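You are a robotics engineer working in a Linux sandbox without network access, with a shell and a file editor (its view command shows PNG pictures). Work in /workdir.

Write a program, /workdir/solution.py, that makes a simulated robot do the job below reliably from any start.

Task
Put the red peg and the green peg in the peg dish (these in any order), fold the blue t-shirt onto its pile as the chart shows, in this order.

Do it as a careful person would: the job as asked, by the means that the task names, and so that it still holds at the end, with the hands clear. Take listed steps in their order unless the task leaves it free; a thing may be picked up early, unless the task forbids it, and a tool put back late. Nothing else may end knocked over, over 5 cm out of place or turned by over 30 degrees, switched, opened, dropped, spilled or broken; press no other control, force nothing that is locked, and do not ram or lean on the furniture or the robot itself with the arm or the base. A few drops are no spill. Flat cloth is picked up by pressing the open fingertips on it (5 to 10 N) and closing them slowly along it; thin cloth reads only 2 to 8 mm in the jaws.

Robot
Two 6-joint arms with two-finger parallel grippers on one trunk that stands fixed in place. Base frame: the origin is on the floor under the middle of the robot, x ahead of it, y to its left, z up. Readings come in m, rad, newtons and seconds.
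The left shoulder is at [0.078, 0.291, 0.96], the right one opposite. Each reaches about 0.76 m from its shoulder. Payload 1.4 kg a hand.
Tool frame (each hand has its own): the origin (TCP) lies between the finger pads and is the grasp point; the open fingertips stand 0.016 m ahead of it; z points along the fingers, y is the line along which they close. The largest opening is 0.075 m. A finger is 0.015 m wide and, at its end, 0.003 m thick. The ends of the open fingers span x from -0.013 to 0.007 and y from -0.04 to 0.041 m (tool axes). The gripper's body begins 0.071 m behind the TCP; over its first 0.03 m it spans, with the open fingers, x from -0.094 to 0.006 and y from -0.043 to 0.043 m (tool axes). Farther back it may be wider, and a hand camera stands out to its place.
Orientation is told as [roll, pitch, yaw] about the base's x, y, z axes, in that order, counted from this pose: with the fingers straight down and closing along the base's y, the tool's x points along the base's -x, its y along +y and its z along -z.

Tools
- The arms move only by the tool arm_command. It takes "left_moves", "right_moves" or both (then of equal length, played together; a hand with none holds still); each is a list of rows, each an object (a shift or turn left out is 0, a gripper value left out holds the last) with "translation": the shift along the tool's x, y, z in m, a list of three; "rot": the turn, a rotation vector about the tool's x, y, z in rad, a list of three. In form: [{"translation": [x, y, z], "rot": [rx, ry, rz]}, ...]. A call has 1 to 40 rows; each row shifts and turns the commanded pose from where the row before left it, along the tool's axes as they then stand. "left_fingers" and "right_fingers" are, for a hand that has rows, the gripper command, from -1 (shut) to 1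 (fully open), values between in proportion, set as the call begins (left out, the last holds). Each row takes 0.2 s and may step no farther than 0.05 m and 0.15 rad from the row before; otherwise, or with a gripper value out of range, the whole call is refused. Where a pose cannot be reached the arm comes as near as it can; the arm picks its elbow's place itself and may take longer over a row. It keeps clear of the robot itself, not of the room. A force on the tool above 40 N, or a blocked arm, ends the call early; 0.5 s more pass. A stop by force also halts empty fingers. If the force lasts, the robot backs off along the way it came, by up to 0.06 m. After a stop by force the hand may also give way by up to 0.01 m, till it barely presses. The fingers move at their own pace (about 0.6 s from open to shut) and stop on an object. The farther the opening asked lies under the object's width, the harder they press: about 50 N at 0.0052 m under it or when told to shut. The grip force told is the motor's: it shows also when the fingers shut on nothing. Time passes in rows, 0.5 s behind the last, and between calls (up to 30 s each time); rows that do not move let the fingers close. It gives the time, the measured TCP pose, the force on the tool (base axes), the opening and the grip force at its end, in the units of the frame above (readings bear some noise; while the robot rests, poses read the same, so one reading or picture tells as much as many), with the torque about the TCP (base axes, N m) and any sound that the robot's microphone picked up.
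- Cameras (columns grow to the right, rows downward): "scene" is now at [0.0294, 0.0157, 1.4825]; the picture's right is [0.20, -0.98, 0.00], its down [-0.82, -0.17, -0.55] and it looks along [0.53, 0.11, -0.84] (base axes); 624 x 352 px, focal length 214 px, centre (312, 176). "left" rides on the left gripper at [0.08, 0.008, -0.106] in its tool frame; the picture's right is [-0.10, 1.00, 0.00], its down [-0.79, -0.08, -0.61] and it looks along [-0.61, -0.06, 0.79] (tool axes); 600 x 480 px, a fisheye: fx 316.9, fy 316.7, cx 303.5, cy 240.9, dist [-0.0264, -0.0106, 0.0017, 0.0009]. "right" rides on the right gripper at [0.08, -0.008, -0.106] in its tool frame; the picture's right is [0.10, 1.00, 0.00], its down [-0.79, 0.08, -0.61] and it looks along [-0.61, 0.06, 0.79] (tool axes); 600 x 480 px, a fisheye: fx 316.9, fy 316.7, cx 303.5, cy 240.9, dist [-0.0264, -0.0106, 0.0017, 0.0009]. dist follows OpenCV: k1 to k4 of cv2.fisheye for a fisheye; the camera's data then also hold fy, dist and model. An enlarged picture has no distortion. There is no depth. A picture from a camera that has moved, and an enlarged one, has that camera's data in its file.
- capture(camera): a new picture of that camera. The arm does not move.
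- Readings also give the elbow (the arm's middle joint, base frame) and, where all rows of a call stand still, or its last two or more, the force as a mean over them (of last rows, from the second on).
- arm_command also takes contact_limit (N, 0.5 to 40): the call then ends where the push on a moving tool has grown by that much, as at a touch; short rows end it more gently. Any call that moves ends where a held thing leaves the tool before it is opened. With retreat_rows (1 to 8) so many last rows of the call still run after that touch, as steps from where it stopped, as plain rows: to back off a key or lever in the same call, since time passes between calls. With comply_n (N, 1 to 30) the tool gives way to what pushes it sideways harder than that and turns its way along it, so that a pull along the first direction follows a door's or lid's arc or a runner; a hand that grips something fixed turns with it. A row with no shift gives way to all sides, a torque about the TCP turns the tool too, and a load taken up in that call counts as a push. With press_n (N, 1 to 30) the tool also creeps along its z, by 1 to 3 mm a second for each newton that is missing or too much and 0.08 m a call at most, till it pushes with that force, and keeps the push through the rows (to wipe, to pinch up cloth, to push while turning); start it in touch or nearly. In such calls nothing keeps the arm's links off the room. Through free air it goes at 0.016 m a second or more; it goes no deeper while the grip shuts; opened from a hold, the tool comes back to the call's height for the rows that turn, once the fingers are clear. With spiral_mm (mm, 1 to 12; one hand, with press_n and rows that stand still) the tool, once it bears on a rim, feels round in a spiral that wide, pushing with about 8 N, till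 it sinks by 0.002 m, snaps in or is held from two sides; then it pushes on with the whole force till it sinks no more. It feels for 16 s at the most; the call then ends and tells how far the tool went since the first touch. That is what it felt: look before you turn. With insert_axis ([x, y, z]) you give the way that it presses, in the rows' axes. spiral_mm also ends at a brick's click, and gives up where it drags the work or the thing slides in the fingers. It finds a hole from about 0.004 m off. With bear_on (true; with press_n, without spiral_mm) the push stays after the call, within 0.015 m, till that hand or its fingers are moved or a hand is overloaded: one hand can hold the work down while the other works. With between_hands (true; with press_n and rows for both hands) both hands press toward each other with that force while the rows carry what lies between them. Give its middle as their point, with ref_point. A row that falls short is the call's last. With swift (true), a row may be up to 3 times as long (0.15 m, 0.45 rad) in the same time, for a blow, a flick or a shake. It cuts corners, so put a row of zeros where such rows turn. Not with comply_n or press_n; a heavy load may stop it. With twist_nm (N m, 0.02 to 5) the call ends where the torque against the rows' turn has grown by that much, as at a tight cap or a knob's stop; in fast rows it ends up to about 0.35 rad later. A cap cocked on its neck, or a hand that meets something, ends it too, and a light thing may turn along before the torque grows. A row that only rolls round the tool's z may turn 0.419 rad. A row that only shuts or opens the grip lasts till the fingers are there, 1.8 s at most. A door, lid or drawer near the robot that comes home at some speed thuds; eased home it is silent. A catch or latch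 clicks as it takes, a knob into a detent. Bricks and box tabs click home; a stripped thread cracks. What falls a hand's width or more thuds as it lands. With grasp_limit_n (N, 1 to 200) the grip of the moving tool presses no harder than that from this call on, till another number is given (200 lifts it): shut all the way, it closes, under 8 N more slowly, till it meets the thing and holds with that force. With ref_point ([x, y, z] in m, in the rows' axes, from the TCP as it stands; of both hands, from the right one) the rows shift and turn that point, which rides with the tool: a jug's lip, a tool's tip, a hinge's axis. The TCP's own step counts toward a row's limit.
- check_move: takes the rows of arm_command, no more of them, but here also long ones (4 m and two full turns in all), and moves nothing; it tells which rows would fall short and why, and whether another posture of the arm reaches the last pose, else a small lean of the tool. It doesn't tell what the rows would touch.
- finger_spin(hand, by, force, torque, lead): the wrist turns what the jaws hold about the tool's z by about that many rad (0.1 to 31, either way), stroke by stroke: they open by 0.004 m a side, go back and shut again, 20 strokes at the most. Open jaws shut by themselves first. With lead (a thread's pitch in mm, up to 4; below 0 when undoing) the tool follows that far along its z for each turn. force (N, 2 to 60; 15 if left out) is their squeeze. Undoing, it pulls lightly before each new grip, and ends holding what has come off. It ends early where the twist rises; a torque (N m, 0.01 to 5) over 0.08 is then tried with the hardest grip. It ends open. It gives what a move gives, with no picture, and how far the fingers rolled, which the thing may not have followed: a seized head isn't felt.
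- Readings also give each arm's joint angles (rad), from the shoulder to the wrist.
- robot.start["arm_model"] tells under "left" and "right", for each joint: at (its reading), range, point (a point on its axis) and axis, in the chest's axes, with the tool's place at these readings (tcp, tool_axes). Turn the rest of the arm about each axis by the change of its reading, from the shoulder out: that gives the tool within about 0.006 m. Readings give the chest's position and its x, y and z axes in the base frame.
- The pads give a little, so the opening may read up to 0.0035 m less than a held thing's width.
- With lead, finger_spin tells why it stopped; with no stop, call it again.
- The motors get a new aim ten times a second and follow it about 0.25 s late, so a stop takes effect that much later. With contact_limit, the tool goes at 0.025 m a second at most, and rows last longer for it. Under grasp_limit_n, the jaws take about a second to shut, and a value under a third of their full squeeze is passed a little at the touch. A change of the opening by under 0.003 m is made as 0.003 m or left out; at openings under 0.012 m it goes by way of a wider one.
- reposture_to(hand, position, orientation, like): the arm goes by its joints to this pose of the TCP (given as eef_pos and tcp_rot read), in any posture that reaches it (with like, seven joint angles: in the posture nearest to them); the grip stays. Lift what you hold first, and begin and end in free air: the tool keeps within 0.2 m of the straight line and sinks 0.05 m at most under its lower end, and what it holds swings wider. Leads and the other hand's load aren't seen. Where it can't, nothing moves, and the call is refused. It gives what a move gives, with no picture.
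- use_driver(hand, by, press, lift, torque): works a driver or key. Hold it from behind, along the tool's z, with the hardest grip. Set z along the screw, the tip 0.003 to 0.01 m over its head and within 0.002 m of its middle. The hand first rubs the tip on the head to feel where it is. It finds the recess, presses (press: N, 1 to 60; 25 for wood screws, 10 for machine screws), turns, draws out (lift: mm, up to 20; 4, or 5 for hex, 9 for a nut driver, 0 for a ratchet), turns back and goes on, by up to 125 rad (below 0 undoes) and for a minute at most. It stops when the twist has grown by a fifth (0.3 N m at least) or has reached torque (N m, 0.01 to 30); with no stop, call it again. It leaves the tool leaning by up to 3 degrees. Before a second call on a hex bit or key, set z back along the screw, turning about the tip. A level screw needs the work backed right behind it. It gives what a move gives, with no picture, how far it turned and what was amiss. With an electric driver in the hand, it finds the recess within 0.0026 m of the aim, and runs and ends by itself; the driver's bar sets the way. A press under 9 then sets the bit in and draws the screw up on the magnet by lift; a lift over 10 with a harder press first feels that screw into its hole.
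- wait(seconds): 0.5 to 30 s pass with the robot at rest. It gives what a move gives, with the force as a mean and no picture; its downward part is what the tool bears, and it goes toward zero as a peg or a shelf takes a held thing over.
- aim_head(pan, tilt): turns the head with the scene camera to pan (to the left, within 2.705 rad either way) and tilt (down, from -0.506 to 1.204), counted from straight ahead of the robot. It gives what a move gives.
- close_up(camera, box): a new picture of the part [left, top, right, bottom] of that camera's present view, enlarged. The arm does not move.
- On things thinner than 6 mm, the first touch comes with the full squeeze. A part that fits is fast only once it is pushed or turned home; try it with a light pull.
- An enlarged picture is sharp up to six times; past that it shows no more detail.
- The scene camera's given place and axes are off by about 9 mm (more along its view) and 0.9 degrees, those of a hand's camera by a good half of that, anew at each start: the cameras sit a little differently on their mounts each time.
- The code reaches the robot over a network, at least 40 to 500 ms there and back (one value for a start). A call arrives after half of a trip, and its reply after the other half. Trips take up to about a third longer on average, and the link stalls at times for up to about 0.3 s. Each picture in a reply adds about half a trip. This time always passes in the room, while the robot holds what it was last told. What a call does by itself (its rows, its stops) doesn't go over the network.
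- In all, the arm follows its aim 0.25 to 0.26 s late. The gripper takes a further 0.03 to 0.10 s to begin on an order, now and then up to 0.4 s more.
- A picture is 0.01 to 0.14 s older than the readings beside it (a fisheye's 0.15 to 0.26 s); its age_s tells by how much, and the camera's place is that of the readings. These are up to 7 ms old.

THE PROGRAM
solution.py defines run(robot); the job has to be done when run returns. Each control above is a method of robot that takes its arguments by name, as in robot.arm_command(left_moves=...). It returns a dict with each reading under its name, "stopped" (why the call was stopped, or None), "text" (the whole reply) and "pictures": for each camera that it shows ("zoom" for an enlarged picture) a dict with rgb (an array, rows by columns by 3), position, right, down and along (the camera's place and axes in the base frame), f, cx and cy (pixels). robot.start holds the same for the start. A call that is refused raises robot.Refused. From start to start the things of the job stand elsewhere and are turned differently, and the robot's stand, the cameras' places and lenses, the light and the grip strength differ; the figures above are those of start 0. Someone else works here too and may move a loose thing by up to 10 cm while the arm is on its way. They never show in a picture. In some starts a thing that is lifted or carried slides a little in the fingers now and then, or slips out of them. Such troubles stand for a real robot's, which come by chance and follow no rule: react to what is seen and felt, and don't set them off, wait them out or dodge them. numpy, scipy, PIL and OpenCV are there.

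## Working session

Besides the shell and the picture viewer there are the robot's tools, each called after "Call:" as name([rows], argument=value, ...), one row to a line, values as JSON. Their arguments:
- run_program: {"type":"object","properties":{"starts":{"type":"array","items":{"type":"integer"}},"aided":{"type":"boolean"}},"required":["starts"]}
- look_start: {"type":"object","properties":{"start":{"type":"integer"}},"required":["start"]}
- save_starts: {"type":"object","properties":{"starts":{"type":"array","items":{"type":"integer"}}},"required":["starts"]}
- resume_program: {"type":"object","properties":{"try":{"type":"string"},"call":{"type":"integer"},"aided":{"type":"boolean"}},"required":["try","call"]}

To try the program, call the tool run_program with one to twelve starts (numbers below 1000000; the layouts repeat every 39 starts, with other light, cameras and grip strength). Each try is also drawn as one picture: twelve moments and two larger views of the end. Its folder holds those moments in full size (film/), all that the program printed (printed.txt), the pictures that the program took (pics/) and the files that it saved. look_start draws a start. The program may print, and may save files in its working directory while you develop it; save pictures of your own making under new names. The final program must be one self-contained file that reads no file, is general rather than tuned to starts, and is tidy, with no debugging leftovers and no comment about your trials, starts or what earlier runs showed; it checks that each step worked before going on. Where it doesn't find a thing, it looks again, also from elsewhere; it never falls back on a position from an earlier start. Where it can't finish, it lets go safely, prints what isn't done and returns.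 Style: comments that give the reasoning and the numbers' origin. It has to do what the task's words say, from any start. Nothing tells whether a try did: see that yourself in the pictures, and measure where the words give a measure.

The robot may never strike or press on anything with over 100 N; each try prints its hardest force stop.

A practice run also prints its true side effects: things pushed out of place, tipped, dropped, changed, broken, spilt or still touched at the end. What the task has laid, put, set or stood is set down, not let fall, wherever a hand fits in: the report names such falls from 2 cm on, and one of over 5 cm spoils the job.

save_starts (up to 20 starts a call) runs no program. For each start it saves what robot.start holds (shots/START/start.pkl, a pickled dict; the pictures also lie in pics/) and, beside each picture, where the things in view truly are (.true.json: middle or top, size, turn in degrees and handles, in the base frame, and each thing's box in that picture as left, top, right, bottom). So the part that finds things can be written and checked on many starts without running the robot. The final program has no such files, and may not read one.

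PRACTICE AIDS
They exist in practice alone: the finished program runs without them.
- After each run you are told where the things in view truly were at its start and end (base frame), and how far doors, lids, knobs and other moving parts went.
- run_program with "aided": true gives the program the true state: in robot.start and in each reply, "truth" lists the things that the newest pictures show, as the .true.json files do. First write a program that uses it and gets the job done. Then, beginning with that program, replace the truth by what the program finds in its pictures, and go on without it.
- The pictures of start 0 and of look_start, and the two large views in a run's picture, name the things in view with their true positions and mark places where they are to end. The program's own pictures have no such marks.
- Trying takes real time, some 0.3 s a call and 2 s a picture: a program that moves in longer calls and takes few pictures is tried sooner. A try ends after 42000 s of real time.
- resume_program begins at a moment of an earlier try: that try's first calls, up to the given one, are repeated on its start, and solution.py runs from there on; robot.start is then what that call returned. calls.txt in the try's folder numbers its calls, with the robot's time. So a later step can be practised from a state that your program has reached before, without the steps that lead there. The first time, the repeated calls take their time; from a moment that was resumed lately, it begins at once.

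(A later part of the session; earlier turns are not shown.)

```bash
cd /workdir; cat p/d_see.py p/e_arms.py
```

```text
# ---------------------------------------------------------------- seeing
class View:
    """One picture: its geometry, and the colour classes of its pixels."""

    def __init__(self, picture):
        self.rgb = np.asarray(picture['rgb'])
        self.position = np.array(picture['position'], float)
        self.axes = np.array([picture[k] for k in ('right', 'down', 'along')], float)
        self.focal = np.array([picture['f'], picture.get('fy', picture['f'])])
        self.centre = np.array([picture['cx'], picture['cy']])
        self.fisheye = picture['dist'] if picture.get('model') == 'fisheye' else None
        # Logarithms of colour ratios do not change with shade; the 6 calms dark pixels.
        red, green, blue = np.moveaxis(
            np.log(cv2.GaussianBlur(self.rgb.astype(np.float32), (0, 0), 0.7) + 6), -1, 0)
        r, b = red - green, blue - green
        self.warmth, self.light = r - b, np.maximum(np.maximum(red, green), blue)
        self.vivid = np.abs(r)
        # Wood reads r = 0 to 0.2 and b = -0.1 to -0.4; each limit is about half way to a thing.
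        lit = self.light > np.log(30)
        self.red = lit & (r + 0.5 * b > 0.25) & (r > 0.35)
        self.green = lit & (r < -0.12) & (b < -0.2) & (r + b < -0.5)
        self.yellow = lit & (b < -0.9) & (np.abs(r - 0.1) < 0.3)
        self.blue = lit & (b - r > 0.42) & (b > 0.08)

    def _radius(self, angle):
        if self.fisheye is None:
            return np.tan(np.minimum(angle, 1.5))
        return angle * np.polyval(np.r_[self.fisheye[::-1], 1], angle ** 2)

    def pixels(self, points):
        local = (points - self.position) @ self.axes.T
        off_axis = length(local[..., :2]) + 1e-9
        scale = self._radius(np.arctan2(off_axis, local[..., 2])) / off_axis
        return self.centre + self.focal * local[..., :2] * scale[..., None]

    def rays(self, pixels):
        offset = (np.asarray(pixels, float) - self.centre) / self.focal
        table = np.linspace(0, 1.4, 400)
        angle = np.interp(length(offset), self._radius(table), table)
        return at_height(unit(offset) * np.sin(angle)[..., None], np.cos(angle)) @ self.axes

    def cast(self, pixels, z):
        """Where the pixels' rays meet the level z."""
        rays = self.rays(pixels)
        return (self.position + rays * (z - self.position[2]) / np.minimum(rays[..., 2:], -0.02))[..., :2]

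    def on_level(self, z, *images, points=MAP_POINTS):
        """Pixel images laid out as maps, as if all they show lay at the level z."""
        where = np.clip(self.pixels(at_height(points, z)), -9, 9999).astype(np.float32)
        maps = [cv2.remap(image.astype(np.float32), where, None, cv2.INTER_LINEAR) for image in images]
        return [m > 0.5 if image.dtype == bool else m for m, image in zip(maps, images)]


def disc(radius):
    return cv2.getStructuringElement(cv2.MORPH_ELLIPSE, (2 * round(radius / CELL) + 1,) * 2)


def grown(mask, by):
    """A map region grown by some metres, or shrunk if they are below zero."""
    return (cv2.dilate if by > 0 else cv2.erode)(mask.astype(np.uint8), disc(abs(by))) > 0


def area(mask):
    return np.count_nonzero(mask) * CELL ** 2


def parts(mask, least):
    """The connected parts of a map region that cover at least some square metres, largest first."""
    _, labels, facts, _ = cv2.connectedComponentsWithStats(mask.astype(np.uint8))
    sizes = facts[1:, cv2.CC_STAT_AREA] * CELL ** 2
    return [labels == k + 1 for k in np.argsort(-sizes) if sizes[k] >= least]


def outline(mask):
    """The outer border of a region's largest part, anticlockwise, in metres."""
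    borders = cv2.findContours(mask.astype(np.uint8), cv2.RETR_EXTERNAL, cv2.CHAIN_APPROX_NONE)[0]
    return MAP_ORIGIN + CELL * max(borders, key=cv2.contourArea)[:, 0, ::-1]


def polygon(corners):
    cells = np.round(16 * (np.asarray(corners) - MAP_ORIGIN) / CELL).astype(np.int32)
    return cv2.fillPoly(np.zeros(MAP_SHAPE, np.uint8), [cells[:, ::-1]], 1, shift=4) > 0


def hull(mask):
    return polygon(cv2.convexHull(MAP_POINTS[mask].astype(np.float32))[:, 0])


def rectangle(mask):
    """Middle, size (short, long) and direction of the long side of the least box round a region."""
    middle, size, degrees = cv2.minAreaRect(MAP_POINTS[mask].astype(np.float32))
    return np.array(middle), np.sort(size), np.radians(degrees + 90 * (size[0] < size[1]))


def cloth_map(view, z=TABLE):
    """Map of the blue cloth, with its print: all that is less warm than wood between blue."""
    blue, warmth, light = view.on_level(z, view.blue, view.warmth, view.light)
    blue = grown(grown(blue, -0.002), 0.002)
    closed = grown(grown(blue, 0.016), -0.016)
    ring = grown(closed, 0.03) & ~closed & (light > np.log(90))
    if not ring.any():
        return blue
    pale = (warmth < np.median(warmth[ring]) - 0.2) & (light > np.log(90))
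    return ndimage.binary_fill_holes(blue | closed & pale)


def find_front(view, things):
    """Map of how far each cell lies behind the table's front edge.

    The edge is the longest straight step from dim to bright that has all things behind it.
    If none shows, the table reaches under the trunk.
    """
    light = cv2.GaussianBlur(view.on_level(TABLE, view.light)[0], (0, 0), 2)
    seen = ~grown((light < np.log(85)) | things, 0.014) & (length(MAP_POINTS - [0.3, 0]) < 0.65)
    slope = np.stack(np.gradient(light), -1)
    seen &= length(slope) > 0.008
    points, slope, held = MAP_POINTS[seen], unit(slope[seen]), MAP_POINTS[things][::20]
    best = (0.3 * 0.004 / CELL ** 2, heading(0.0), 0.1)      # an edge shows for 0.3 m at least
    for inward in heading(np.radians(np.arange(-70, 70, 0.5))):
        along = slope @ inward
        votes, steps = np.histogram(points @ inward, 200, (-0.2, 0.6),
                                    weights=np.sign(along) * (np.abs(along) > 0.95))
        votes = np.convolve(votes, [0.25, 0.5, 0.25], 'same') * (steps[1:] < np.min(held @ inward) + 0.02)
        if votes.max() > best[0]:
            best = (votes.max(), inward, steps[np.argmax(votes) + 1])
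    return MAP_POINTS @ best[1] - best[2]


def find_chart(view, things, depth):
    """Map of the chart, which stands on the table and is less warm in colour than the wood."""
    warmth, light = (cv2.medianBlur(m, 5) for m in view.on_level(TABLE, view.warmth, view.light))
    ring = grown(things, 0.05) & ~grown(things, 0.025) & (depth > 0.02) & (light > np.log(90))
    pale = ((warmth < np.median(warmth[ring]) - 0.12) & (light > np.median(light[ring]) - 0.3)
            & (np.abs(depth - 0.47) < 0.27) & ~grown(things, 0.01) & (length(MAP_POINTS) < 1.0))
    writing = np.abs(cv2.Laplacian(light, cv2.CV_32F))
    found = parts(grown(grown(pale, 0.008), -0.028), 0.004)
    if not found:
        return np.zeros(MAP_SHAPE, bool)
    return hull(grown(max(found, key=lambda part: writing[part].sum()), 0.022))


def find_cloths(view):
    """Maps of the broad blue things within reach, from left to right."""
    blue = cloth_map(view) & (length(MAP_POINTS - [0.1, 0]) < 0.85)
    cores = parts(grown(blue, -0.024), 0.0005)
    found = [grown(core, 0.04) & blue for core in cores if length(MAP_POINTS[core].mean(0)) < 0.85]
    return sorted(found, key=lambda part: -MAP_POINTS[part][:, 1].mean())


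def find_dish(view):
    """Map of the yellow dish at the height of its rim, or None."""
    yellow = grown(grown(view.on_level(TABLE + 0.025, view.yellow)[0], 0.006), -0.006)
    found = parts(yellow & (length(MAP_POINTS) < 1.0), 0.006)
    return hull(found[0]) if found else None


# ---------------------------------------------------------------- the robot
# Each joint trails its command by LAG_BIAS +- LAG_FRICTION (rad), by the way it last turned.
LAG_BIAS = np.array([0.0, 0.003, -0.005, 0.004, -0.001, 0.0])
LAG_FRICTION = np.array([0.004, 0.012, 0.011, 0.008, 0.006, 0.006])
PARK = np.array([inverse(hand, np.array([0.16, 0.47 * SIDE[hand], 1.04]),
                         tool_axes(1.05 * SIDE[hand], 0.2)) for hand in BOTH])


class Body:
    """Arms and cameras: plays joint paths as rows, and takes pictures."""

    def __init__(self, robot):
        self.robot, self.reading, self.room = robot, robot.start, Room()
        self.aim = self.joints()              # what the arms were last told
        self.mounts = ([], [])                # measured errors of the hand cameras' places
        self.offsets = ([np.zeros(2)], [np.zeros(2)])   # where a hand found things, less where the head did
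        self.pinched = [DOWN, DOWN]           # tool axes in which the held cloth lies untwisted
        for hand in BOTH:
            self._correct_mount(hand, View(robot.start['pictures'][HANDS[hand]]))

    def pose(self, hand):
        turn = Rotation.from_euler('xyz', self.reading[HANDS[hand] + '_tcp_rot'])
        return np.array(self.reading[HANDS[hand] + '_eef_pos']), turn.as_matrix() @ DOWN

    def joints(self):
        return np.array([inverse(hand, *self.pose(hand)) for hand in BOTH])

    def tip(self, hand):
        tcp, axes = self.pose(hand)
        return tcp + TIP * axes[:, 2]

    def opening(self, hand):
        return self.reading[HANDS[hand] + '_gripper_width']

    def force(self, hand):
        return np.array(self.reading[HANDS[hand] + '_contact_force'])

    def _send(self, path, hands, opening, **options):
        call = {}
        for hand in hands:
            tcp, axes, _ = forward(hand, np.vstack([self.aim[hand], path[:, hand]]))
            back = np.swapaxes(axes[:-1], 1, 2)
            shifts = (back @ np.diff(tcp, axis=0)[..., None])[..., 0]
            turns = Rotation.from_matrix(back @ axes[1:]).as_rotvec()
            call[HANDS[hand] + '_moves'] = [{'translation': shift, 'rot': turn} for shift, turn
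                                            in zip(shifts.tolist(), turns.tolist())]
            if opening is not None:
                call[HANDS[hand] + '_fingers'] = float(2 * opening / FULL_OPENING - 1)
        self.reading = self.robot.arm_command(**call, **options)
        # After a stop the robot counts on from where the arms are.
        done = not self.reading['stopped']
        self.aim[hands] = (path[-1] if done else self.joints())[hands]
        for hand in [hand for hand in hands if f'{HANDS[hand]} hand out of reach' in self.reading['text']]:
            self._settle(hand)
            done = False
        return done

    def _settle(self, hand):
        """Make the present pose the commanded one, which is unknown after rows that fell short."""
        self.aim[hand], name = self.joints()[hand], HANDS[hand]
        with contextlib.suppress(self.robot.Refused):
            self.reading = self.robot.reposture_to(hand=name, position=self.reading[name + '_eef_pos'],
                                                   orientation=self.reading[name + '_tcp_rot'])

    def play(self, path, hands, speed=0.24, opening=None, **options):
        """Follow a joint path from where the arms are, at one speed or one for each of its legs.

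        False if a stop ended it.
        """
        hands, path = list(hands), np.array(path)
        path[1:] += LAG_BIAS + LAG_FRICTION * np.tanh(np.diff(path, axis=0) / 0.008)
        path[0] = self.aim
        knots = np.arange(len(path))
        fine = np.linspace(0, knots[-1], 8 * knots[-1] + 1)

        def along(where):
            return np.apply_along_axis(lambda q: np.interp(where, knots, q), 0, path)

        tcp, axes, _ = forward(np.array(hands), along(fine)[:, hands])
        # A row lasts 0.2 s, and may shift 0.05 m and turn 0.15 rad, or three times that if swift.
        swift = np.max(speed) > 0.245
        shift = length(np.diff(tcp, axis=0)) / (0.2 * np.repeat(speed * np.ones(knots[-1]), 8)[:, None])
        turn = length(np.diff(axes, axis=0).reshape(len(fine) - 1, -1, 9)) / np.sqrt(2)
        rows = np.r_[0, np.cumsum(np.maximum(shift, turn / (0.3 if swift else 0.14)).max(1) + 1e-6)]
        path = along(np.interp(np.linspace(0, rows[-1], int(rows[-1]) + 2)[1:], rows, fine))
        if swift:
            options['swift'] = True
        return all(self._send(path[k:k + 40], hands, opening, **options)
                   for k in range(0, len(path), 40))

    def fingers(self, hands, opening, **options):
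        self._send(self.aim[None], list(hands), opening, **options)

    def lead(self, tracks, twist=0.1, turns=None, **options):
        """Lead the TCPs through {hand: points}; twist tells how firmly they keep their axes."""
        path, fault = plan_carry(self.room, self.joints(), tracks, turns, twist)
        note('lead fault', fault)  #dev
        return self.play(path, tracks, **options)

    def press(self, targets, force, opening=None):
        """Bring the TCPs down to {hand: point} and push on what is there with about that force.

        The soft arm is commanded past the point; where the surface proves to be lower than
        reckoned, the force falls short and the push is renewed from where the hand has got to.
        """
        tracks = {hand: point + np.outer([0.025, 0.012, 0], UP) for hand, point in targets.items()}
        path, fault = plan_carry(self.room, self.joints(), tracks, twist=0.1)
        note('press fault', fault)  #dev
        hands, speed = list(targets), [0.2, 0.1, 0.04, 0.05]        # a faster touch is a knock
        for _ in range(3):
            pushed = [pressing(hand, path[-1, hand], force) for hand in BOTH]
            self.play([*path, pushed], hands, speed, opening)
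            hands = [hand for hand in hands if not 0.75 * force < self.force(hand)[2] < force + 6]
            if not hands:
                break
            path, speed = self.joints()[None], 0.05

    def transit(self, goals, speed=0.45, **options):
        """Go to joint goals {hand: q} through free air."""
        path, fault = plan_transit(self.room, self.joints(), goals)
        note('transit fault', fault)  #dev
        if fault > 2 * MARGIN:
            raise Trouble('no free way for the arms')
        return self.play(path, goals, speed, **options)

    def park(self, hands=BOTH, **options):
        """Take the hands out of the scene camera's view."""
        away = {hand: PARK[hand] for hand in hands if np.abs(self.aim[hand] - PARK[hand]).max() > 0.1}
        if away:
            self.transit(away, **options)

    def scene(self, region=None):
        """A picture from the head, enlarged to some points on the table if they are given."""
        if region is None:
            self.wide = View(self.robot.capture(camera='scene')['pictures']['scene'])
            return self.wide
        pixels, size = self.wide.pixels(at_height(region, TABLE)), self.wide.rgb.shape[1::-1]
        box = np.clip([pixels.min(0), pixels.max(0)], 0, size).astype(int)
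        return View(self.robot.close_up(camera='scene', box=box.ravel().tolist())['pictures']['zoom'])

    def hand_view(self, hand):
        """A picture from a hand, in which places compare well with that hand's readings."""
        picture = self.robot.capture(camera=HANDS[hand])['pictures'][HANDS[hand]]
        return self._correct_mount(hand, View(picture))

    def _correct_mount(self, hand, view):
        """Shift the camera so that it sees the two fingertips where they are."""
        tcp, axes = self.pose(hand)
        dark = (view.light < np.log(75)) & ~view.blue
        labels = cv2.connectedComponents(cv2.medianBlur(dark.astype(np.uint8), 5))[1]
        column, row = view.pixels(tcp - 0.08 * axes[:, 2]).astype(int)
        gripper = dark & (labels == np.bincount(labels[row - 30:row, column - 40:column + 40].ravel(),
                                                dark[row - 30:row, column - 40:column + 40].ravel()).argmax())
        view.hidden = cv2.dilate((gripper | (view.light < np.log(16))).astype(np.uint8), np.ones((9, 9))) > 0
        half = self.opening(hand) / 2 + 0.0015
        tips = tcp + np.array([[0.005, -half, TIP], [0.005, half, TIP]]) @ axes.T
        expected, seen = view.pixels(tips), []
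        for column, row in expected.astype(int):
            rows, columns = np.nonzero(gripper[row - 45:row + 40, column - 35:column + 35])
            if len(rows) and 0 < rows.min() and np.count_nonzero(rows < rows.min() + 8) < 90:
                seen.append([column - 35 + columns[rows < rows.min() + 3].mean(), row - 45 + rows.min()])
        if half > 0.018 and len(seen) == 2 and length(np.diff(seen - expected, axis=0)[0]) < 16:
            rays = view.rays(seen)
            off_ray = np.eye(3) - rays[:, :, None] * rays[:, None, :]
            self.mounts[hand].append(axes.T @ np.linalg.solve(
                off_ray.sum(0) + 0.02 * np.eye(3), np.einsum('kij,kj', off_ray, tips - view.position)))
            note('mount', hand, self.mounts[hand][-1] * 1000)  #dev
        if self.mounts[hand]:
            view.position += axes @ np.median(self.mounts[hand], 0)
        return view


def shifted(hand, q, by):
    """The joints for the pose of q moved by a vector."""
    tcp, axes, _ = forward(hand, q)
    return inverse(hand, tcp + by, axes)
```

```bash
cd /workdir; cat p/f_pegs.py p/g_cloth.py
```

```text
# ---------------------------------------------------------------- the table and the pegs
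PEG_HEIGHT, DISH_FLOOR, DISH_RIM, PILE_TOP = 0.016, TABLE + 0.004, TABLE + 0.03, TABLE + 0.042


class Table:
    """Where things are, as the head camera last saw them with the arms parked."""

    def __init__(self, body):
        self.body = body
        body.park()
        body.robot.aim_head(pan=0.0, tilt=1.0)
        self.depth = self.chart = self.pile = None
        self.survey()

    def survey(self):
        self.body.park()
        view = self.view = self.body.scene()
        cloths, self.dish = find_cloths(view), find_dish(view)
        if not cloths or self.dish is None:
            raise Trouble('the shirt or the dish is not in sight')
        room, things = self.body.room, np.any(cloths + [self.dish], 0)
        if self.depth is None:
            self.depth = find_front(view, things)
            self.chart = find_chart(view, things, self.depth)
            room.put('chart', self.chart, TABLE + 0.27)
        self.shirt = cloths[0]
        self.pile = hull(cloths[-1]) if len(cloths) > 1 else np.zeros(MAP_SHAPE, bool)
        room.put('pile', self.pile, PILE_TOP)
        room.put('dish', self.dish & ~grown(self.dish, -0.006), DISH_RIM)

    def free_ground(self):
        """Map of the distance to the nearest thing or edge."""
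        return np.minimum(distance_to(self.shirt | self.pile | self.dish | self.chart), self.depth)


def find_peg(view, colour, allowed):
    """Middle and direction of the peg of that colour within a map region, or None."""
    mask, vivid, light = view.on_level(TABLE + PEG_HEIGHT / 2, getattr(view, colour), view.vivid, view.light)
    found = parts(grown(grown(mask & allowed, 0.006), -0.006), 0.0003)
    for part in sorted(found, key=lambda part: -np.percentile(vivid[part], 90)):
        middle, size, _ = rectangle(part)
        on_table = np.percentile(light[grown(part, 0.03) & ~part], 75) > np.log(120)
        if size[0] < 0.045 and size[1] < 0.11 and on_table:
            return middle, bearing(np.linalg.eigh(np.cov(MAP_POINTS[part].T))[1][:, 1])
    return None


def peg_route(room, peg, goals, max_tilt):
    """The best hand, and its grips on a peg and at one of some goals (point, direction, slack).

    Both grips have nearly the same tilt, so that the peg comes down level.
    """
    best = (np.inf, None)
    for hand in BOTH:
        cost, q = grips(room, hand, at_height(peg[0], TABLE), peg[1] + np.pi / 2, 0.25, max_tilt)
        for point, direction, slack in goals if len(q) else []:
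            cost_to, q_to = grips(room, hand, point, direction + np.pi / 2, slack, max_tilt)
            tilt, tilt_to = (forward(hand, a)[1][:, 2, 0] for a in (q, q_to))
            total = cost[:, None] + cost_to + np.where(np.abs(tilt[:, None] - tilt_to) < 0.14, 0, np.inf)
            if total.size and total.min() < best[0]:
                i, j = np.unravel_index(np.argmin(total), total.shape)
                best = (total.min(), (hand, q[i], q_to[j]))
    return best[1]


def peg_goals(table, colour):
    """Places for a peg in the dish, and free spots on the way there for a change of hands."""
    middle, _, turn = rectangle(table.dish)
    other = find_peg(table.view, 'green' if colour == 'red' else 'red', grown(table.dish, -0.01))
    # The pegs lie side by side, 0.022 m to either side of the dish's middle.
    ways = turn + np.pi / 2 * np.arange(4)
    if other is not None:
        ways = [min(other[1] + np.pi * np.arange(2),
                    key=lambda way: across(heading(way)) @ (other[0] - middle))]
    free = MAP_POINTS[(table.free_ground() > 0.06) & (MAP_POINTS[..., 0] > 0.24)][::41]
    spots = free[np.argsort(length(free - [0.3, 0.05]))[:40:4]]
    return ([(at_height(middle + 0.022 * across(heading(way)), DISH_FLOOR), way, 0.5) for way in ways],
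            [(at_height(spot, TABLE), 0.0, np.pi / 2) for spot in spots])


def carry_peg(body, table, colour, peg):
    """One try to bring a peg into the dish, or else to where the other hand reaches it."""
    in_dish, on_the_way = peg_goals(table, colour)
    # Look from close by, since the peg may have been moved and the head camera is 0.02 m off.
    for _ in range(3):
        for max_tilt, direct in itertools.product((0.5, 0.75), (True, False)):
            goals = in_dish if direct else [g for g in on_the_way if length(g[0][:2] - peg[0]) > 0.15]
            if route := peg_route(body.room, peg, goals, max_tilt):
                break
        else:
            raise Trouble(f'the {colour} peg is out of reach')
        hand, grip, goal = route
        body.park([1 - hand])
        body.transit({hand: shifted(hand, grip, 0.06 * UP)}, opening=FULL_OPENING)
        planned, peg = peg, find_peg(body.hand_view(hand), colour, length(MAP_POINTS - peg[0]) < 0.15)
        note('peg', colour, planned, 'hand', hand, 'dish', bool(direct), 'seen', peg)  #dev
        if peg is None:
            return
        if length(peg[0] - planned[0]) < 0.025 and abs(wrap(peg[1] - planned[1], np.pi)) < 0.2:
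            break
    low = forward(hand, grip)[0] + at_height(peg[0] - planned[0], 0.0)
    body.press({hand: low}, 5.0, opening=0.042)
    body.fingers([hand], 0.0, grasp_limit_n=25)
    held = 0.008 < body.opening(hand) < 0.024
    if not (body.lead({hand: [low + 0.06 * UP]}, opening=None if held else 0.042) and held
            and body.transit({hand: shifted(hand, goal, 0.06 * UP)}, speed=0.24)):
        return
    low = forward(hand, goal)[0]
    if direct:
        dish = find_dish(body.hand_view(hand))
        note('dish', rectangle(table.dish)[0], dish is not None and rectangle(dish))  #dev
        if dish is not None and rectangle(dish)[1][0] > 0.1:
            low[:2] += rectangle(dish)[0] - rectangle(table.dish)[0]
            body.room.put('dish', dish & ~grown(dish, -0.006), DISH_RIM)
    body.press({hand: low}, 4.0)
    body.fingers([hand], 0.032, grasp_limit_n=200)
    body.lead({hand: [low + 0.06 * UP]})


def put_pegs(body, table):
    for _ in range(10):
        reach = (table.depth > 0) & (length(MAP_POINTS) < 0.9) & ~table.chart & ~table.pile
        pegs = {colour: find_peg(table.view, colour, reach) for colour in ('red', 'green')}
        loose = [colour for colour, peg in pegs.items()
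                 if peg is None or sample(distance_to(table.dish), peg[0]) > -0.008]
        if not loose:
            return
        found = [colour for colour in loose if pegs[colour]]
        if not found:
            raise Trouble(f'the {loose[0]} peg is not in sight')
        carry_peg(body, table, found[0], pegs[found[0]])
        table.survey()
    raise Trouble('the pegs are not in the dish')


# ---------------------------------------------------------------- handling cloth
PINCH_OPENING, PINCH_FORCE = 0.04, 6.0    # the ridge between the jaws is half the opening high
PINCH_TILT = 0.45                         # fingers that lean more slide over the cloth
LONGEST = 0.52                            # the shirt's diagonal: it hangs no lower than this


class Slip(Trouble):
    """The cloth was not caught, or has left the fingers."""


def within(cloth, tip, least=0.022):
    """The point nearest to a tip of the cloth at which both fingertips are on it."""
    inner = MAP_POINTS[grown(cloth, -0.014)]
    gaps = length(inner - tip)
    return inner[np.argmin(np.where(gaps > least, gaps, 1))]


def farthest(cloth, direction):
    """The tip of the cloth that reaches out the most in a direction."""
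    border = outline(grown(grown(cloth, -0.006), 0.006))
    reach = border @ direction
    return border[reach > reach.max() - 0.004].mean(0)


def seen_shift(view, cloth, point, guess):
    """How far the cloth round a point lies, in a hand's view, from where a map has it."""
    near = CELL * np.stack(np.mgrid[-32:33, -32:33], -1)
    around = point + guess + CELL * np.stack(np.mgrid[-50:51, -50:51], -1)
    shape = sample(cloth.astype(float), point + near)
    weight = np.exp(-(length(near) / 0.045) ** 2)
    blue = sample(cloth_map(view, TABLE + 0.003).astype(float), around)
    known = view.on_level(TABLE, ~view.hidden, points=around)[0]
    misfit = sum(cv2.matchTemplate(a.astype(np.float32), b.astype(np.float32), cv2.TM_CCORR)
                 for a, b in ((known * blue, weight * (1 - shape)), (known * (1 - blue), weight * shape)))
    shifts = CELL * np.stack(np.mgrid[-18:19, -18:19], -1)
    misfit = misfit / weight.sum() + 20 * length(shifts) ** 2       # along a straight edge, stay
    note('shift', guess + shifts.reshape(-1, 2)[np.argmin(misfit)], 'misfit', misfit.min())  #dev
    return guess + shifts.reshape(-1, 2)[np.argmin(misfit)]


def pinch(body, cloth, picks, opening=PINCH_OPENING):
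    """Pinch the cloth at {hand: (point, direction of the jaws' travel, slack of that)}.

    Returns the points of the map that the hands have truly come to.
    """
    guess = [np.median(offsets, 0) for offsets in body.offsets]
    options = {hand: grips(body.room, hand, at_height(point + guess[hand], TABLE), closing, slack, PINCH_TILT)
               for hand, (point, closing, slack) in picks.items()}
    for hand in set(BOTH) - set(picks):
        options[hand] = (np.zeros(1), body.joints()[hand][None])
    poses = best_pair(options[LEFT], options[RIGHT])[1]
    if poses is None:
        raise Slip('the cloth is out of reach')
    body.transit({hand: shifted(hand, poses[hand], 0.06 * UP) for hand in picks}, opening=opening)
    targets = {}
    for hand, (point, _, _) in picks.items():
        body.offsets[hand].append(seen_shift(body.hand_view(hand), cloth, point, guess[hand]))
        tcp, body.pinched[hand], _ = forward(hand, poses[hand])
        targets[hand] = tcp + at_height(body.offsets[hand][-1] - guess[hand], 0.0)
        note('pinch', hand, point, 'closing', np.degrees(bearing(body.pinched[hand][:, 1])), 'tilt', np.arccos(-body.pinched[hand][2, 2]))  #dev
    body.press(targets, PINCH_FORCE)
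    body.fingers(picks, 0.0)
    peek(body, picks)  #dev
    check_hold(body, picks)
    return {hand: body.tip(hand)[:2] - body.offsets[hand][-1] for hand in picks}


def check_hold(body, hands):
    """Shut jaws read nothing, and one fold of the shirt 0.002 m."""
    if min(body.opening(hand) for hand in hands) < 0.001:
        raise Slip('the cloth is not in the fingers')


def carry(body, tracks, turns=None, speed=0.35):
    """Lead the held cloth through {hand: points}; the hands tilt as the height requires."""
    steps = len(next(iter(tracks.values())))
    fine = np.linspace(0, steps, 4 * steps + 1)[1:]
    for hand, track in tracks.items():
        knots = np.vstack([body.pose(hand)[0], track])
        tracks[hand] = np.stack([np.interp(fine, np.arange(steps + 1), a) for a in knots.T], -1)
    body.lead(tracks, 0.012, turns or {hand: body.pinched[hand] for hand in tracks}, speed=speed)
    check_hold(body, tracks)


def let_go(body, hands, opening=PINCH_OPENING):
    """Open the fingers and draw them out of the ridge."""
    body.fingers(hands, opening)
    body.lead({hand: [body.pose(hand)[0] + 0.05 * UP] for hand in hands})
    peek(body, hands)  #dev


def put_down(body, spots, level=TABLE, opening=PINCH_OPENING):
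    """Set the fingertips down at {hand: point} and open them there, which spreads the ridges again."""
    targets = {}
    for hand, spot in spots.items():
        axes = body.pose(hand)[1]
        targets[hand] = at_height(spot, level + 0.004 + 0.007 * abs(axes[2, 0])) - TIP * axes[:, 2]
    body.press(targets, 3.0)
    look(body, 'down'); peek(body, spots)  #dev
    let_go(body, spots, opening)


def turned(axes, angle):
    return Rotation.from_rotvec(angle * UP).as_matrix() @ axes


def hanging_length(body, table, top):
    """How far the cloth hangs down from a point, as the head sees it."""
    view = body.scene()
    drops = np.arange(0.2, top[2] - TABLE + 0.03, 0.005)
    pixels = view.pixels(top - drops[:, None, None] * UP + np.outer(np.linspace(-0.08, 0.08, 33), view.axes[0]))
    columns, rows = np.moveaxis(np.clip(pixels, 0, np.array(view.blue.shape[::-1]) - 1).astype(int), -1, 0)
    behind = sample(grown(table.pile, 0.02).astype(float), view.cast(pixels, TABLE)) > 0
    hung = drops[np.any(view.blue[rows, columns] & ~behind, 1)].max(initial=0.2)
    note('hung', hung)  #dev
    return hung


def holding(middle, along, spread, height):
    """Places of the two hands, some way apart along a level line that runs to the left."""
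    return {hand: at_height(middle + SIDE[hand] * spread / 2 * along, height) for hand in BOTH}


def hang_out(body, middle, along, height, widest):
    """Lift the shirt by both hands and part them till it is taut. Returns how far apart they are."""
    starts = np.array([body.pose(hand)[0] for hand in BOTH])
    spread = length(starts[LEFT] - starts[RIGHT])
    turn = wrap(bearing(along) - bearing(starts[LEFT] - starts[RIGHT]))
    body.pinched = [turned(axes, turn) for axes in body.pinched]
    goals, lifted = holding(middle, along, spread, height), max(starts[:, 2].max(), TABLE + 0.18)
    carry(body, {hand: [at_height(starts[hand], lifted), goals[hand]] for hand in BOTH}, speed=0.4)
    # Taut cloth holds the soft arms back by nearly half of a step.
    while (spread := length(body.pose(LEFT)[0] - body.pose(RIGHT)[0])) < widest - 0.01:
        step = min(0.04, widest - spread)
        carry(body, {hand: [goal] for hand, goal in holding(middle, along, spread + step, height).items()})
        gain = length(body.pose(LEFT)[0] - body.pose(RIGHT)[0]) - spread
        note('spread', spread, 'gain', gain, 'of', step)  #dev
        if gain < step - 0.013:
            return spread + gain - 0.015
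    return spread
```

```bash
cd /workdir; cat p/h_fold.py e.py tools/dev.py
```

```text
# ---------------------------------------------------------------- spreading and folding the shirt
# The shirt is worked on lying sideways: "out" runs across it, away from the robot, "along" to the left.
HALF_BODY, SHIRT_LENGTH, HALF_SPAN = 0.15, 0.43, 0.245
FOLDED_WIDTH, FOLDED_LENGTH = 0.183, 0.222     # between the chart's size and that of the pile
HEM_HOLD, SLEEVE_HOLD = 0.127, 0.17            # how far from the middle line the fingertips hold a side


class Stage:
    """The place on the table where the shirt is spread: within both hands' reach, and clear of things."""

    def __init__(self, table):
        x, y, turn = (a.ravel() for a in np.meshgrid(
            np.arange(0.25, 0.6, 0.01), np.arange(-0.36, 0.36, 0.015), np.arange(-1.0, 0.55, 0.1)))
        middle, out = np.stack([x, y], -1)[:, None], heading(turn)[:, None]

        def spots(outs, alongs):
            outs, alongs = (a.reshape(-1, 1) for a in np.meshgrid(outs, alongs))
            return middle + outs * out + alongs * across(out)

        def excess(values):
            return np.maximum(values, 0).max(1)

        covered = spots([-0.1, 0, 0.1, 0.2, 0.28], np.linspace(-0.23, 0.23, 5))
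        cost = (3 * excess(0.025 - sample(distance_to(table.pile | table.chart), covered))
                + 3 * excess(0.01 - sample(table.depth, covered))
                + 2 * excess(0.02 - sample(distance_to(table.dish), covered))
                + 2 * excess(0.27 - spots([-0.11], [-0.18, 0.18])[..., 0]) + 0.02 * turn ** 2)
        for hand in BOTH:
            corners = np.hstack([spots([0.137], [0.197 * SIDE[hand]]), spots([0.18], [0.14 * SIDE[hand]])])
            beyond = excess(length(corners - WAIST[hand, :2]) - 0.48)
            cost += 6 * beyond ** 2
        best = np.argmin(cost)
        self.middle, self.out, self.along = middle[best, 0], out[best, 0], across(out[best, 0])
        note('stage', self.middle, turn[best], 'cost', cost[best])  #dev

    def at(self, out, along=0.0):
        return self.middle + out * self.out + along * self.along


def find_shirt(body, table, near):
    """An enlarged picture round a point, and the map of the shirt that lies there."""
    view = body.scene(near + np.array([[-0.22, -0.36], [0.3, 0.36], [-0.22, 0.36], [0.3, -0.36]]))
    found = parts(cloth_map(view, TABLE + 0.003) & ~grown(table.pile, 0.012), 0.004)
    if not found:
        raise Slip('the shirt is not where it was laid')
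    return view, min(found, key=lambda part: length(MAP_POINTS[part] - near).min())


def trail(body, table, stage, hand):
    """Hang the shirt from one hand and draw its lowest end out on the table. Returns its length."""
    side, start = SIDE[hand], body.pose(hand)[0]
    carry(body, {hand: [at_height(start, max(start[2], TABLE + 0.2)),
                        at_height(stage.at(0.04, -0.08 * side), TABLE + LONGEST + 0.03)]}, speed=0.45)
    hung = hanging_length(body, table, body.tip(hand))
    carry(body, {hand: [at_height(stage.at(0.04, -0.05 * side), TABLE + hung),
                        at_height(stage.at(0.0, 0.33 * side), TABLE + max(hung - 0.27, 0.1))]})
    return hung


def take_a_side(body, table, stage):
    """From any heap, get a hem corner into one hand and the sleeve of that side into the other.

    The lowest end of a hanging shirt is a corner, and the lowest end under a corner is the one
    across from it. Under that diagonal hangs the other sleeve, nearer to the hem corner's hand.
    Returns the hand that has the sleeve.
    """
    table.survey()
    cloth = find_shirt(body, table, MAP_POINTS[table.shirt].mean(0))[1]
    border, centre = outline(grown(grown(cloth, -0.008), 0.008)), MAP_POINTS[cloth].mean(0)
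    reach = length(border[:, None] - WAIST[:, :2])
    best = np.argmax(length(border - centre) - 2 * np.maximum(reach.min(1) - 0.53, 0)
                     - 2 * np.maximum(0.03 - sample(table.depth, border), 0))
    hand = int(np.argmin(reach[best]))
    pinch(body, cloth, {hand: (within(cloth, border[best]), bearing(border[best] - centre), np.pi / 2)})
    for last in (False, False, True):
        hung = trail(body, table, stage, hand)
        cloth = find_shirt(body, table, stage.middle)[1]
        tip = farthest(cloth, -SIDE[hand] * stage.along)
        pinch(body, cloth, {1 - hand: (within(cloth, tip), bearing(stage.out), 1.2)})
        if hung > 0.46 or last:
            break
        let_go(body, [hand])
        body.park([hand])
        hand = 1 - hand
    spread = hang_out(body, stage.at(0.2), stage.along, TABLE + 0.34, LONGEST)
    hung = hanging_length(body, table, (body.tip(LEFT) + body.tip(RIGHT)) / 2)
    stops = [holding(stage.at(out), stage.along, spread, TABLE + height)
             for out, height in ((0.18, hung), (-0.08, 0.08))]
    carry(body, {hand: [stop[hand] for stop in stops] for hand in BOTH})
    tip = farthest(find_shirt(body, table, stage.middle)[1], stage.out)
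    hand = int(np.argmax([length(body.tip(hand)[:2] - tip) for hand in BOTH]))
    carry(body, {hand: [at_height(stage.at(-0.05, 0.16 * SIDE[hand]), TABLE + 0.05)]})
    body.fingers([hand], PINCH_OPENING)
    body.park([hand])
    cloth = find_shirt(body, table, stage.middle)[1]
    tip = farthest(cloth & (length(MAP_POINTS - tip) < 0.13), unit(stage.out + 0.6 * SIDE[hand] * stage.along))
    pinch(body, cloth, {hand: (within(cloth, tip), bearing(stage.out), np.pi / 2)})
    return hand


def faces_robot(body):
    """Whether the head sees the print of the shirt that hangs between the hands."""
    view, shares = body.scene(), np.linspace(0, 1, 100)[:, None]
    line = body.tip(LEFT) + shares * (body.tip(RIGHT) - body.tip(LEFT))
    pixels = view.pixels(line - np.linspace(0.03, 0.27, 70)[:, None, None] * UP)
    columns, rows = np.moveaxis(np.clip(pixels, 0, np.array(view.blue.shape[::-1]) - 1).astype(int), -1, 0)
    printed = ndimage.binary_fill_holes(view.blue) & view.yellow
    note('print share', printed[rows, columns].mean())  #dev
    return printed[rows, columns].mean() > 0.003


def lay_out(body, table, stage, sleeve_hand, beyond):
    """Lay the shirt down toward the robot, held by one side; the face to the robot goes down.

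    If that is the print, and it is known how far each hand holds it beyond the side seam, they
    also fold that side back over the shirt. Returns whether they did.
    """
    spread = hang_out(body, stage.at(0.255), stage.along, TABLE + 0.43, 0.38)
    look(body, 'hung')  #dev
    folding = beyond is not None and faces_robot(body)
    fold, tracks, alongs = -FOLDED_WIDTH / 2, {}, SIDE * spread / 2 - 0.025 * SIDE[sleeve_hand]
    for hand in BOTH:
        hold = HALF_BODY - 0.01 + beyond[hand] if beyond else SLEEVE_HOLD if hand == sleeve_hand else HEM_HOLD
        # The hands run ahead of the cloth at first, so that its far tips are drawn out flat.
        way = [(0.255, 0.255 + hold), (0.23, 0.215 + hold), (-0.02, 0.07 + hold), (fold - 0.01, hold + fold + 0.01)]
        if not folding:
            way.append((fold - 0.02, 0.015))
        tracks[hand] = [at_height(stage.at(out, alongs[hand]), TABLE + TIP + height) for out, height in way]
    carry(body, tracks, speed=0.3)
    if folding:
        edge, out = far_seam(find_shirt(body, table, stage.middle)[1], stage.out, sleeve_hand)
        spots = {}
        for hand in BOTH:
            tip = body.tip(hand)
            short = (edge + np.median(body.offsets[hand], 0) - tip[:2]) @ out - FOLDED_WIDTH + beyond[hand]
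            spots[hand], tracks[hand] = tip[:2] + short * out, [at_height(tip[:2] + 0.8 * short * out, TABLE + 0.05)]
            note('near fold', hand, 'beyond', beyond[hand], 'short', short, 'edge', (edge - stage.middle) @ out)  #dev
        carry(body, tracks, speed=0.15)
        put_down(body, spots)
    else:
        let_go(body, BOTH)
    body.park()
    return folding


def side_of(cloth, outward, part=(0.15, 0.85)):
    """A point on the straight side of a map region that faces outward, and that side's own normal.

    part tells which share of the side is used, counted from its right end to its left.
    """
    border = outline(cloth)
    for _ in range(2):
        sideways, reach = border @ across(outward), border @ outward
        places = sideways.min() + np.ptp(sideways) * np.linspace(*part, 25)
        edge = np.array([reach[np.abs(sideways - place) < 2 * CELL].max() for place in places])
        slope, level = stats.siegelslopes(edge, places)
        point = places.mean() * across(outward) + (level + slope * places.mean() + CELL / 2) * outward
        outward = unit(outward - slope * across(outward))
    return point, outward


def far_seam(cloth, out, sleeve_hand):
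    """The far side of the shirt's body, between hem and sleeve."""
    return side_of(cloth, out, (0.1, 0.45) if sleeve_hand == LEFT else (0.55, 0.9))


def far_corners(cloth, out, sleeve_hand):
    """Picks for the far hem corner and the top of the far sleeve, or None if they do not show."""
    up = SIDE[sleeve_hand] * across(out)
    hem = within(cloth, farthest(cloth, unit(out - 0.8 * up)) + 0.015 * up, 0.0)
    sleeve = within(cloth, farthest(cloth, unit(out + 0.4 * up)) - 0.03 * out + 0.02 * up, 0.012)
    note('corners apart', length(hem - sleeve), 'area', area(cloth))  #dev
    if not (area(cloth) > 0.06 and 0.24 < length(hem - sleeve) < 0.42):
        return None
    return {1 - sleeve_hand: (within(cloth, hem + 0.01 * up, 0.0), bearing(up), 0.7), sleeve_hand: (sleeve, bearing(out), np.pi / 2)}


class Spread:
    """The shirt as it lies with its near side folded in, measured from that fold and the hem."""

    def __init__(self, cloth, stage, sleeve_hand):
        fold, near = side_of(cloth, -stage.out)
        self.cloth, self.out, self.sleeve_hand = cloth, -near, sleeve_hand
        self.up = SIDE[sleeve_hand] * across(self.out)
        hem, down = side_of(cloth, -self.up, (0.25, 0.6) if sleeve_hand == LEFT else (0.4, 0.75))
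        self.origin = fold + ((hem - fold) @ self.up) * self.up
        out, up = ((MAP_POINTS[cloth] - self.origin) @ axis for axis in (self.out, self.up))
        widths = [out[np.abs(up - place) < CELL].max(initial=0) for place in (0.03, 0.2)]
        self.neat = (abs(up.max() - SHIRT_LENGTH) < 0.04 and out.max() - widths[1] > 0.03
                     and all(abs(width - HALF_BODY - FOLDED_WIDTH / 2) < 0.035 for width in widths))
        note('spread: area', area(cloth), 'length', up.max(), 'span', out.max(), 'widths', np.array(widths), 'neat', self.neat, 'hem skew', np.degrees(np.arcsin(down @ self.out)))  #dev


def turn_over(body, points, flaps, way, level):
    """Fold held edges over: each hand goes from its point by twice its flap, along a level direction."""
    tracks, spots = {}, {}
    for hand, flap in flaps.items():
        start = points[hand] + body.offsets[hand][-1]
        tracks[hand] = [at_height(start + flap * (1 - np.cos(angle)) * way, TABLE + TIP + 0.005 + min(0.7 * flap, ARC) * np.sin(angle))
                        for angle in (0.5, 1.0, 1.5, 2.0, 2.5)]
        spots[hand] = start + (2 * flap - PATCH) * way
    carry(body, tracks, speed=0.2)
    if SWEEP:
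        carry(body, {hand: [at_height(spot, level + TIP + 0.014)] for hand, spot in spots.items()}, speed=0.15)
        look(body, 'down'); peek(body, spots)  #dev
        body.fingers(spots, 0.03)
        body.lead({hand: [at_height(spot + 0.04 * way, level + TIP + 0.014), at_height(spot + 0.05 * way, level + 0.07)] for hand, spot in spots.items()}, 0.012, speed=0.15)
    else:
        put_down(body, spots, level)
    body.park()


def fold_far_side(body, shirt):
    picks = far_corners(shirt.cloth, shirt.out, shirt.sleeve_hand)
    if not picks:
        raise Slip('the far side does not show')
    picks[shirt.sleeve_hand] = (within(shirt.cloth, farthest(shirt.cloth, shirt.out), 0.02), bearing(shirt.up), 0.7)
    points = pinch(body, shirt.cloth, picks)
    flaps = {hand: (point - shirt.origin) @ shirt.out - FOLDED_WIDTH for hand, point in points.items()}
    note('far flaps', flaps)  #dev
    turn_over(body, points, flaps, -shirt.out, TABLE + 0.003)


def box_of(cloth, up):
    """Middle, direction, width and length of a folded shirt that lies roughly along a direction."""
    (left, to_left), (right, to_right) = side_of(cloth, across(up)), side_of(cloth, -across(up))
    aside = unit(to_left - to_right)
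    up = -across(aside)
    low, high = side_of(cloth, -up, (0.25, 0.75))[0] @ up, farthest(cloth, up) @ up + 0.002
    note('box', (left - right) @ aside, high - low, 'taper', np.degrees(np.arcsin(to_left @ up + to_right @ up)), rectangle(cloth)[1])  #dev
    return (left + right) @ aside / 2 * aside + (low + high) / 2 * up, up, (left - right) @ aside, high - low


def nearer_hand(*points):
    return int(np.argmin([max(length(point - WAIST[hand, :2]) - spare for point, spare in points) for hand in BOTH]))


def fold_hem_up(body, cloth, up):
    middle, up, wide, long = box_of(cloth, up)
    hem, fold = middle - (long / 2 - HEM_INSET) * up, middle + (long / 2 - FOLDED_LENGTH) * up
    # The hand at the hem's end takes the far corner, and the other reaches across for the near one.
    picks = {hand: (hem - (wide / 2 - 0.03) * SIDE[hand] * -across(up), bearing(across(up)), 0.5) for hand in BOTH}
    points = pinch(body, cloth, picks)
    turn_over(body, points, {hand: (fold - point) @ up for hand, point in points.items()}, up, TABLE + 0.006)


def find_print(view, z, region):
    """Where the sun of a face-up shirt is, and the direction from the waves under it to the collar."""
    yellow, blue, light = view.on_level(z, view.yellow, view.blue, view.light)
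    suns = parts(grown(yellow & region & cloth_map(view, z), -0.006), 0.0004)
    if not suns:
        return None
    sun = MAP_POINTS[suns[0]].mean(0)
    white = ~blue & ~yellow & (light > np.log(110)) & (np.abs(length(MAP_POINTS - sun) - 0.07) < 0.022)
    waves = MAP_POINTS[white & grown(cloth_map(view, z), -0.006)]
    return (sun, unit(sun - waves.mean(0))) if len(waves) > 30 else None


def put_on_pile(body, table, cloth, up):
    """Lift the folded shirt by its fold, and lay it on the pile the other way up."""
    middle, up, _, long = box_of(cloth, up)
    around = grown(table.pile, 0.04)
    sun, collar = find_print(body.scene(MAP_POINTS[around][::50]), PILE_TOP - 0.005, around)
    edge, end = middle - (long / 2 - EDGE_INSET) * up, sun - (long - 0.122 - EDGE_INSET) * collar
    hand = nearer_hand((edge, 0.0), (end, 0.0), (end + 0.23 * collar, 0.12))
    pinch(body, cloth, {hand: (edge, bearing(up) + EDGE_CLOSING, 0.2)}, EDGE_OPENING)
    # The lower half, with the collar, faces the way it is lifted from; that face has to end up on top.
    turn = wrap(bearing(collar) - bearing(-up))
    start, end = body.tip(hand)[:2], end + np.median(body.offsets[hand], 0)
    carry(body, {hand: [at_height(start + 0.1 * up, TABLE + 0.14), at_height(start + 0.17 * up, TABLE + 0.3)]}, speed=0.2)
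    look(body, 'lifted')  #dev
    body.pinched[hand] = turned(body.pinched[hand], turn)
    carry(body, {hand: [at_height(end + 0.22 * collar, PILE_TOP + 0.26)]}, speed=0.2)
    look(body, 'over')  #dev
    carry(body, {hand: [at_height(end + out * collar, PILE_TOP + TIP + height)
                        for out, height in ((0.2, 0.2), (0.1, 0.11), (0.02, 0.045))]}, speed=0.15)
    body.room.blocks.pop('pile')
    put_down(body, {hand: end}, PILE_TOP + 0.004, EDGE_OPENING)
    body.room.put('pile', table.pile, PILE_TOP + 0.02)
    body.park()


def fold_shirt(body, table):
    stage, sleeve_hand = Stage(table), None
    sleeve_hand = globals().get('KNOWN')  #dev
    for _ in range(ROUNDS):
        try:
            picks = None
            if sleeve_hand is not None:
                cloth = find_shirt(body, table, stage.middle)[1]
                picks = far_corners(cloth, stage.out, sleeve_hand)
            if picks:
                seam, out = far_seam(cloth, stage.out, sleeve_hand)
                beyond = {hand: np.clip((point - seam) @ out, -0.03, 0.06) for hand, point in pinch(body, cloth, picks).items()}
            else:
                sleeve_hand, beyond = take_a_side(body, table, stage), None
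            if not lay_out(body, table, stage, sleeve_hand, beyond):
                continue
            shirt = Spread(find_shirt(body, table, stage.middle)[1], stage, sleeve_hand)
            if shirt.neat or GO_ON:
                fold_far_side(body, shirt)
                fold_hem_up(body, find_shirt(body, table, stage.middle)[1], shirt.up)
                put_on_pile(body, table, find_shirt(body, table, stage.middle)[1], shirt.up)
                body.scene(MAP_POINTS[grown(table.pile, 0.06)][::50])
                return
        except Slip as slip:
            note('SLIP', slip)  #dev
            held = [hand for hand in BOTH if 0.001 < body.opening(hand) < 0.03 and body.tip(hand)[2] > TABLE + 0.03]
            if held:
                carry(body, {hand: [at_height(stage.at(0.1, 0.08 * SIDE[hand]), max(body.tip(hand)[2], TABLE + 0.1)),
                                    at_height(stage.at(0.0, 0.15 * SIDE[hand]), TABLE + 0.06)] for hand in held})
            let_go(body, BOTH)
            body.park()
    raise Trouble('the shirt is not folded')
ROUNDS, GO_ON, PEEK, CAP = 1, True, True, 120
HEM_INSET, ARC, PATCH, SWEEP = 0.015, 0.11, 0.015, 1
EDGE_INSET, EDGE_CLOSING, EDGE_OPENING = 0.015, 0.0, 0.04
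KNOWN = RIGHT
def main(robot):
    body = resumed(robot); table = Table(body)
    if "EMU" in globals():
        st = Stage(table); EMU.cl.place(st.at(-0.02), bearing(SIDE[KNOWN] * st.along), False); EMU.cl.settle(0.2)
    fold_shirt(body, table); note('ALL DONE')
# ---- development only
import time as _time, builtins as _b, pickle as _pk, traceback as _tb
np.set_printoptions(precision=3, suppress=True, linewidth=220)
_log = open('log.txt', 'w')
_T0 = _time.time(); CAP = 55; import os as _os, re as _re; START = int(_re.findall(r'\d+', _os.getcwd())[-1])
def note(*a): _b.print('   #', *[round(float(x), 4) if isinstance(x, (float, np.floating)) else x for x in a], file=_log, flush=True)
def dump(name, img): cv2.imwrite(name + '.png', img)
class Spy:
    def __init__(s, r): s.r = r; s.start = r.start; s.Refused = r.Refused; s.n = 0; s.body = None; s.truth = r.start.get('truth'); s.cpu = _time.process_time()
    def __getattr__(s, name):
        def call(**kw):
            if _time.time() - _T0 > CAP * 60: raise TimeoutError('dev cap')
            t = _time.time(); cpu = _time.process_time() - s.cpu; r = getattr(s.r, name)(**kw); s.n += 1; s.truth = r.get('truth', s.truth)
            hs = [h for h in HANDS if h + '_moves' in kw]
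            msg = f"{s.n:3d} t={r.get('t')} cpu {cpu:.1f} real {_time.time() - t:.0f} {name} " + ' '.join(f'{k}={len(v) if "moves" in k else round(v, 2) if isinstance(v, float) else v}' for k, v in kw.items())
            for h in hs: msg += f"\n      {h[0]} p={np.array(r[h + '_eef_pos'])} F={r[h + '_contact_force']} w={r[h + '_gripper_width']}"
            for l in r['text'].split('\n'):
                if l and not l.startswith(('t:', 'chest', 'head', 'left_', 'right_', 'left joints allow', 'right joints allow')) and name not in ('capture', 'close_up'): msg += '\n      !! ' + l[:300]
            _b.print(msg, file=_log, flush=True); s.cpu = _time.process_time(); return r
        return call
def true(body, name='blue t-shirt'):
    return next((t for t in body.robot.truth or [] if t['name'] == name and 'centre' in t), None)
_send0 = Body._send
def _send1(s, path, hands, opening, **o):
    ok = _send0(s, path, hands, opening, **o)
    note('lag mm', *[((s.pose(h)[0] - forward(h, s.aim[h])[0]) * 1000).round(0) for h in hands], 'mrad', *[((s.aim[h] - s.joints()[h]) * 1000).round(0) for h in hands]); return ok
Body._send = _send1
def run(robot):
    try: main(Spy(robot))
    except Exception: note(_tb.format_exc())
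def look(body, tag):
    p = np.array([body.tip(h) for h in BOTH if np.abs(body.aim[h] - PARK[h]).max() > 0.2]); m = p.mean(0)
    c = body.wide.pixels(m - UP * max(m[2] - TABLE - 0.04, 0) / 2 + [0.04, 0, 0]); r = np.array([110, 62]) * (1.4 if m[2] > 1.05 else 1.0)
    body.robot.close_up(camera='scene', box=np.clip([c - r, c + r], 0, [624, 352]).astype(int).ravel().tolist()); tell(body, tag)
def tell(body, tag):
    t = true(body); note('TRUE', tag, t and {k: t.get(k) for k in ('own_corners', 'neck', 'lies_open', 'top_z')}, 'tips', body.tip(0), body.tip(1))
_fs = find_shirt
def find_shirt(body, table, near):
    r = _fs(body, table, near); tell(body, 'seen'); return r
PEEK = False
def peek(body, hands):
    if PEEK:
        for h in hands: body.robot.capture(camera=HANDS[h])
def resumed(robot):
    robot.start = dict(robot.start); robot.start['pictures'] = {h: robot.capture(camera=h)['pictures'][h] for h in HANDS}
    return Body(robot)
```

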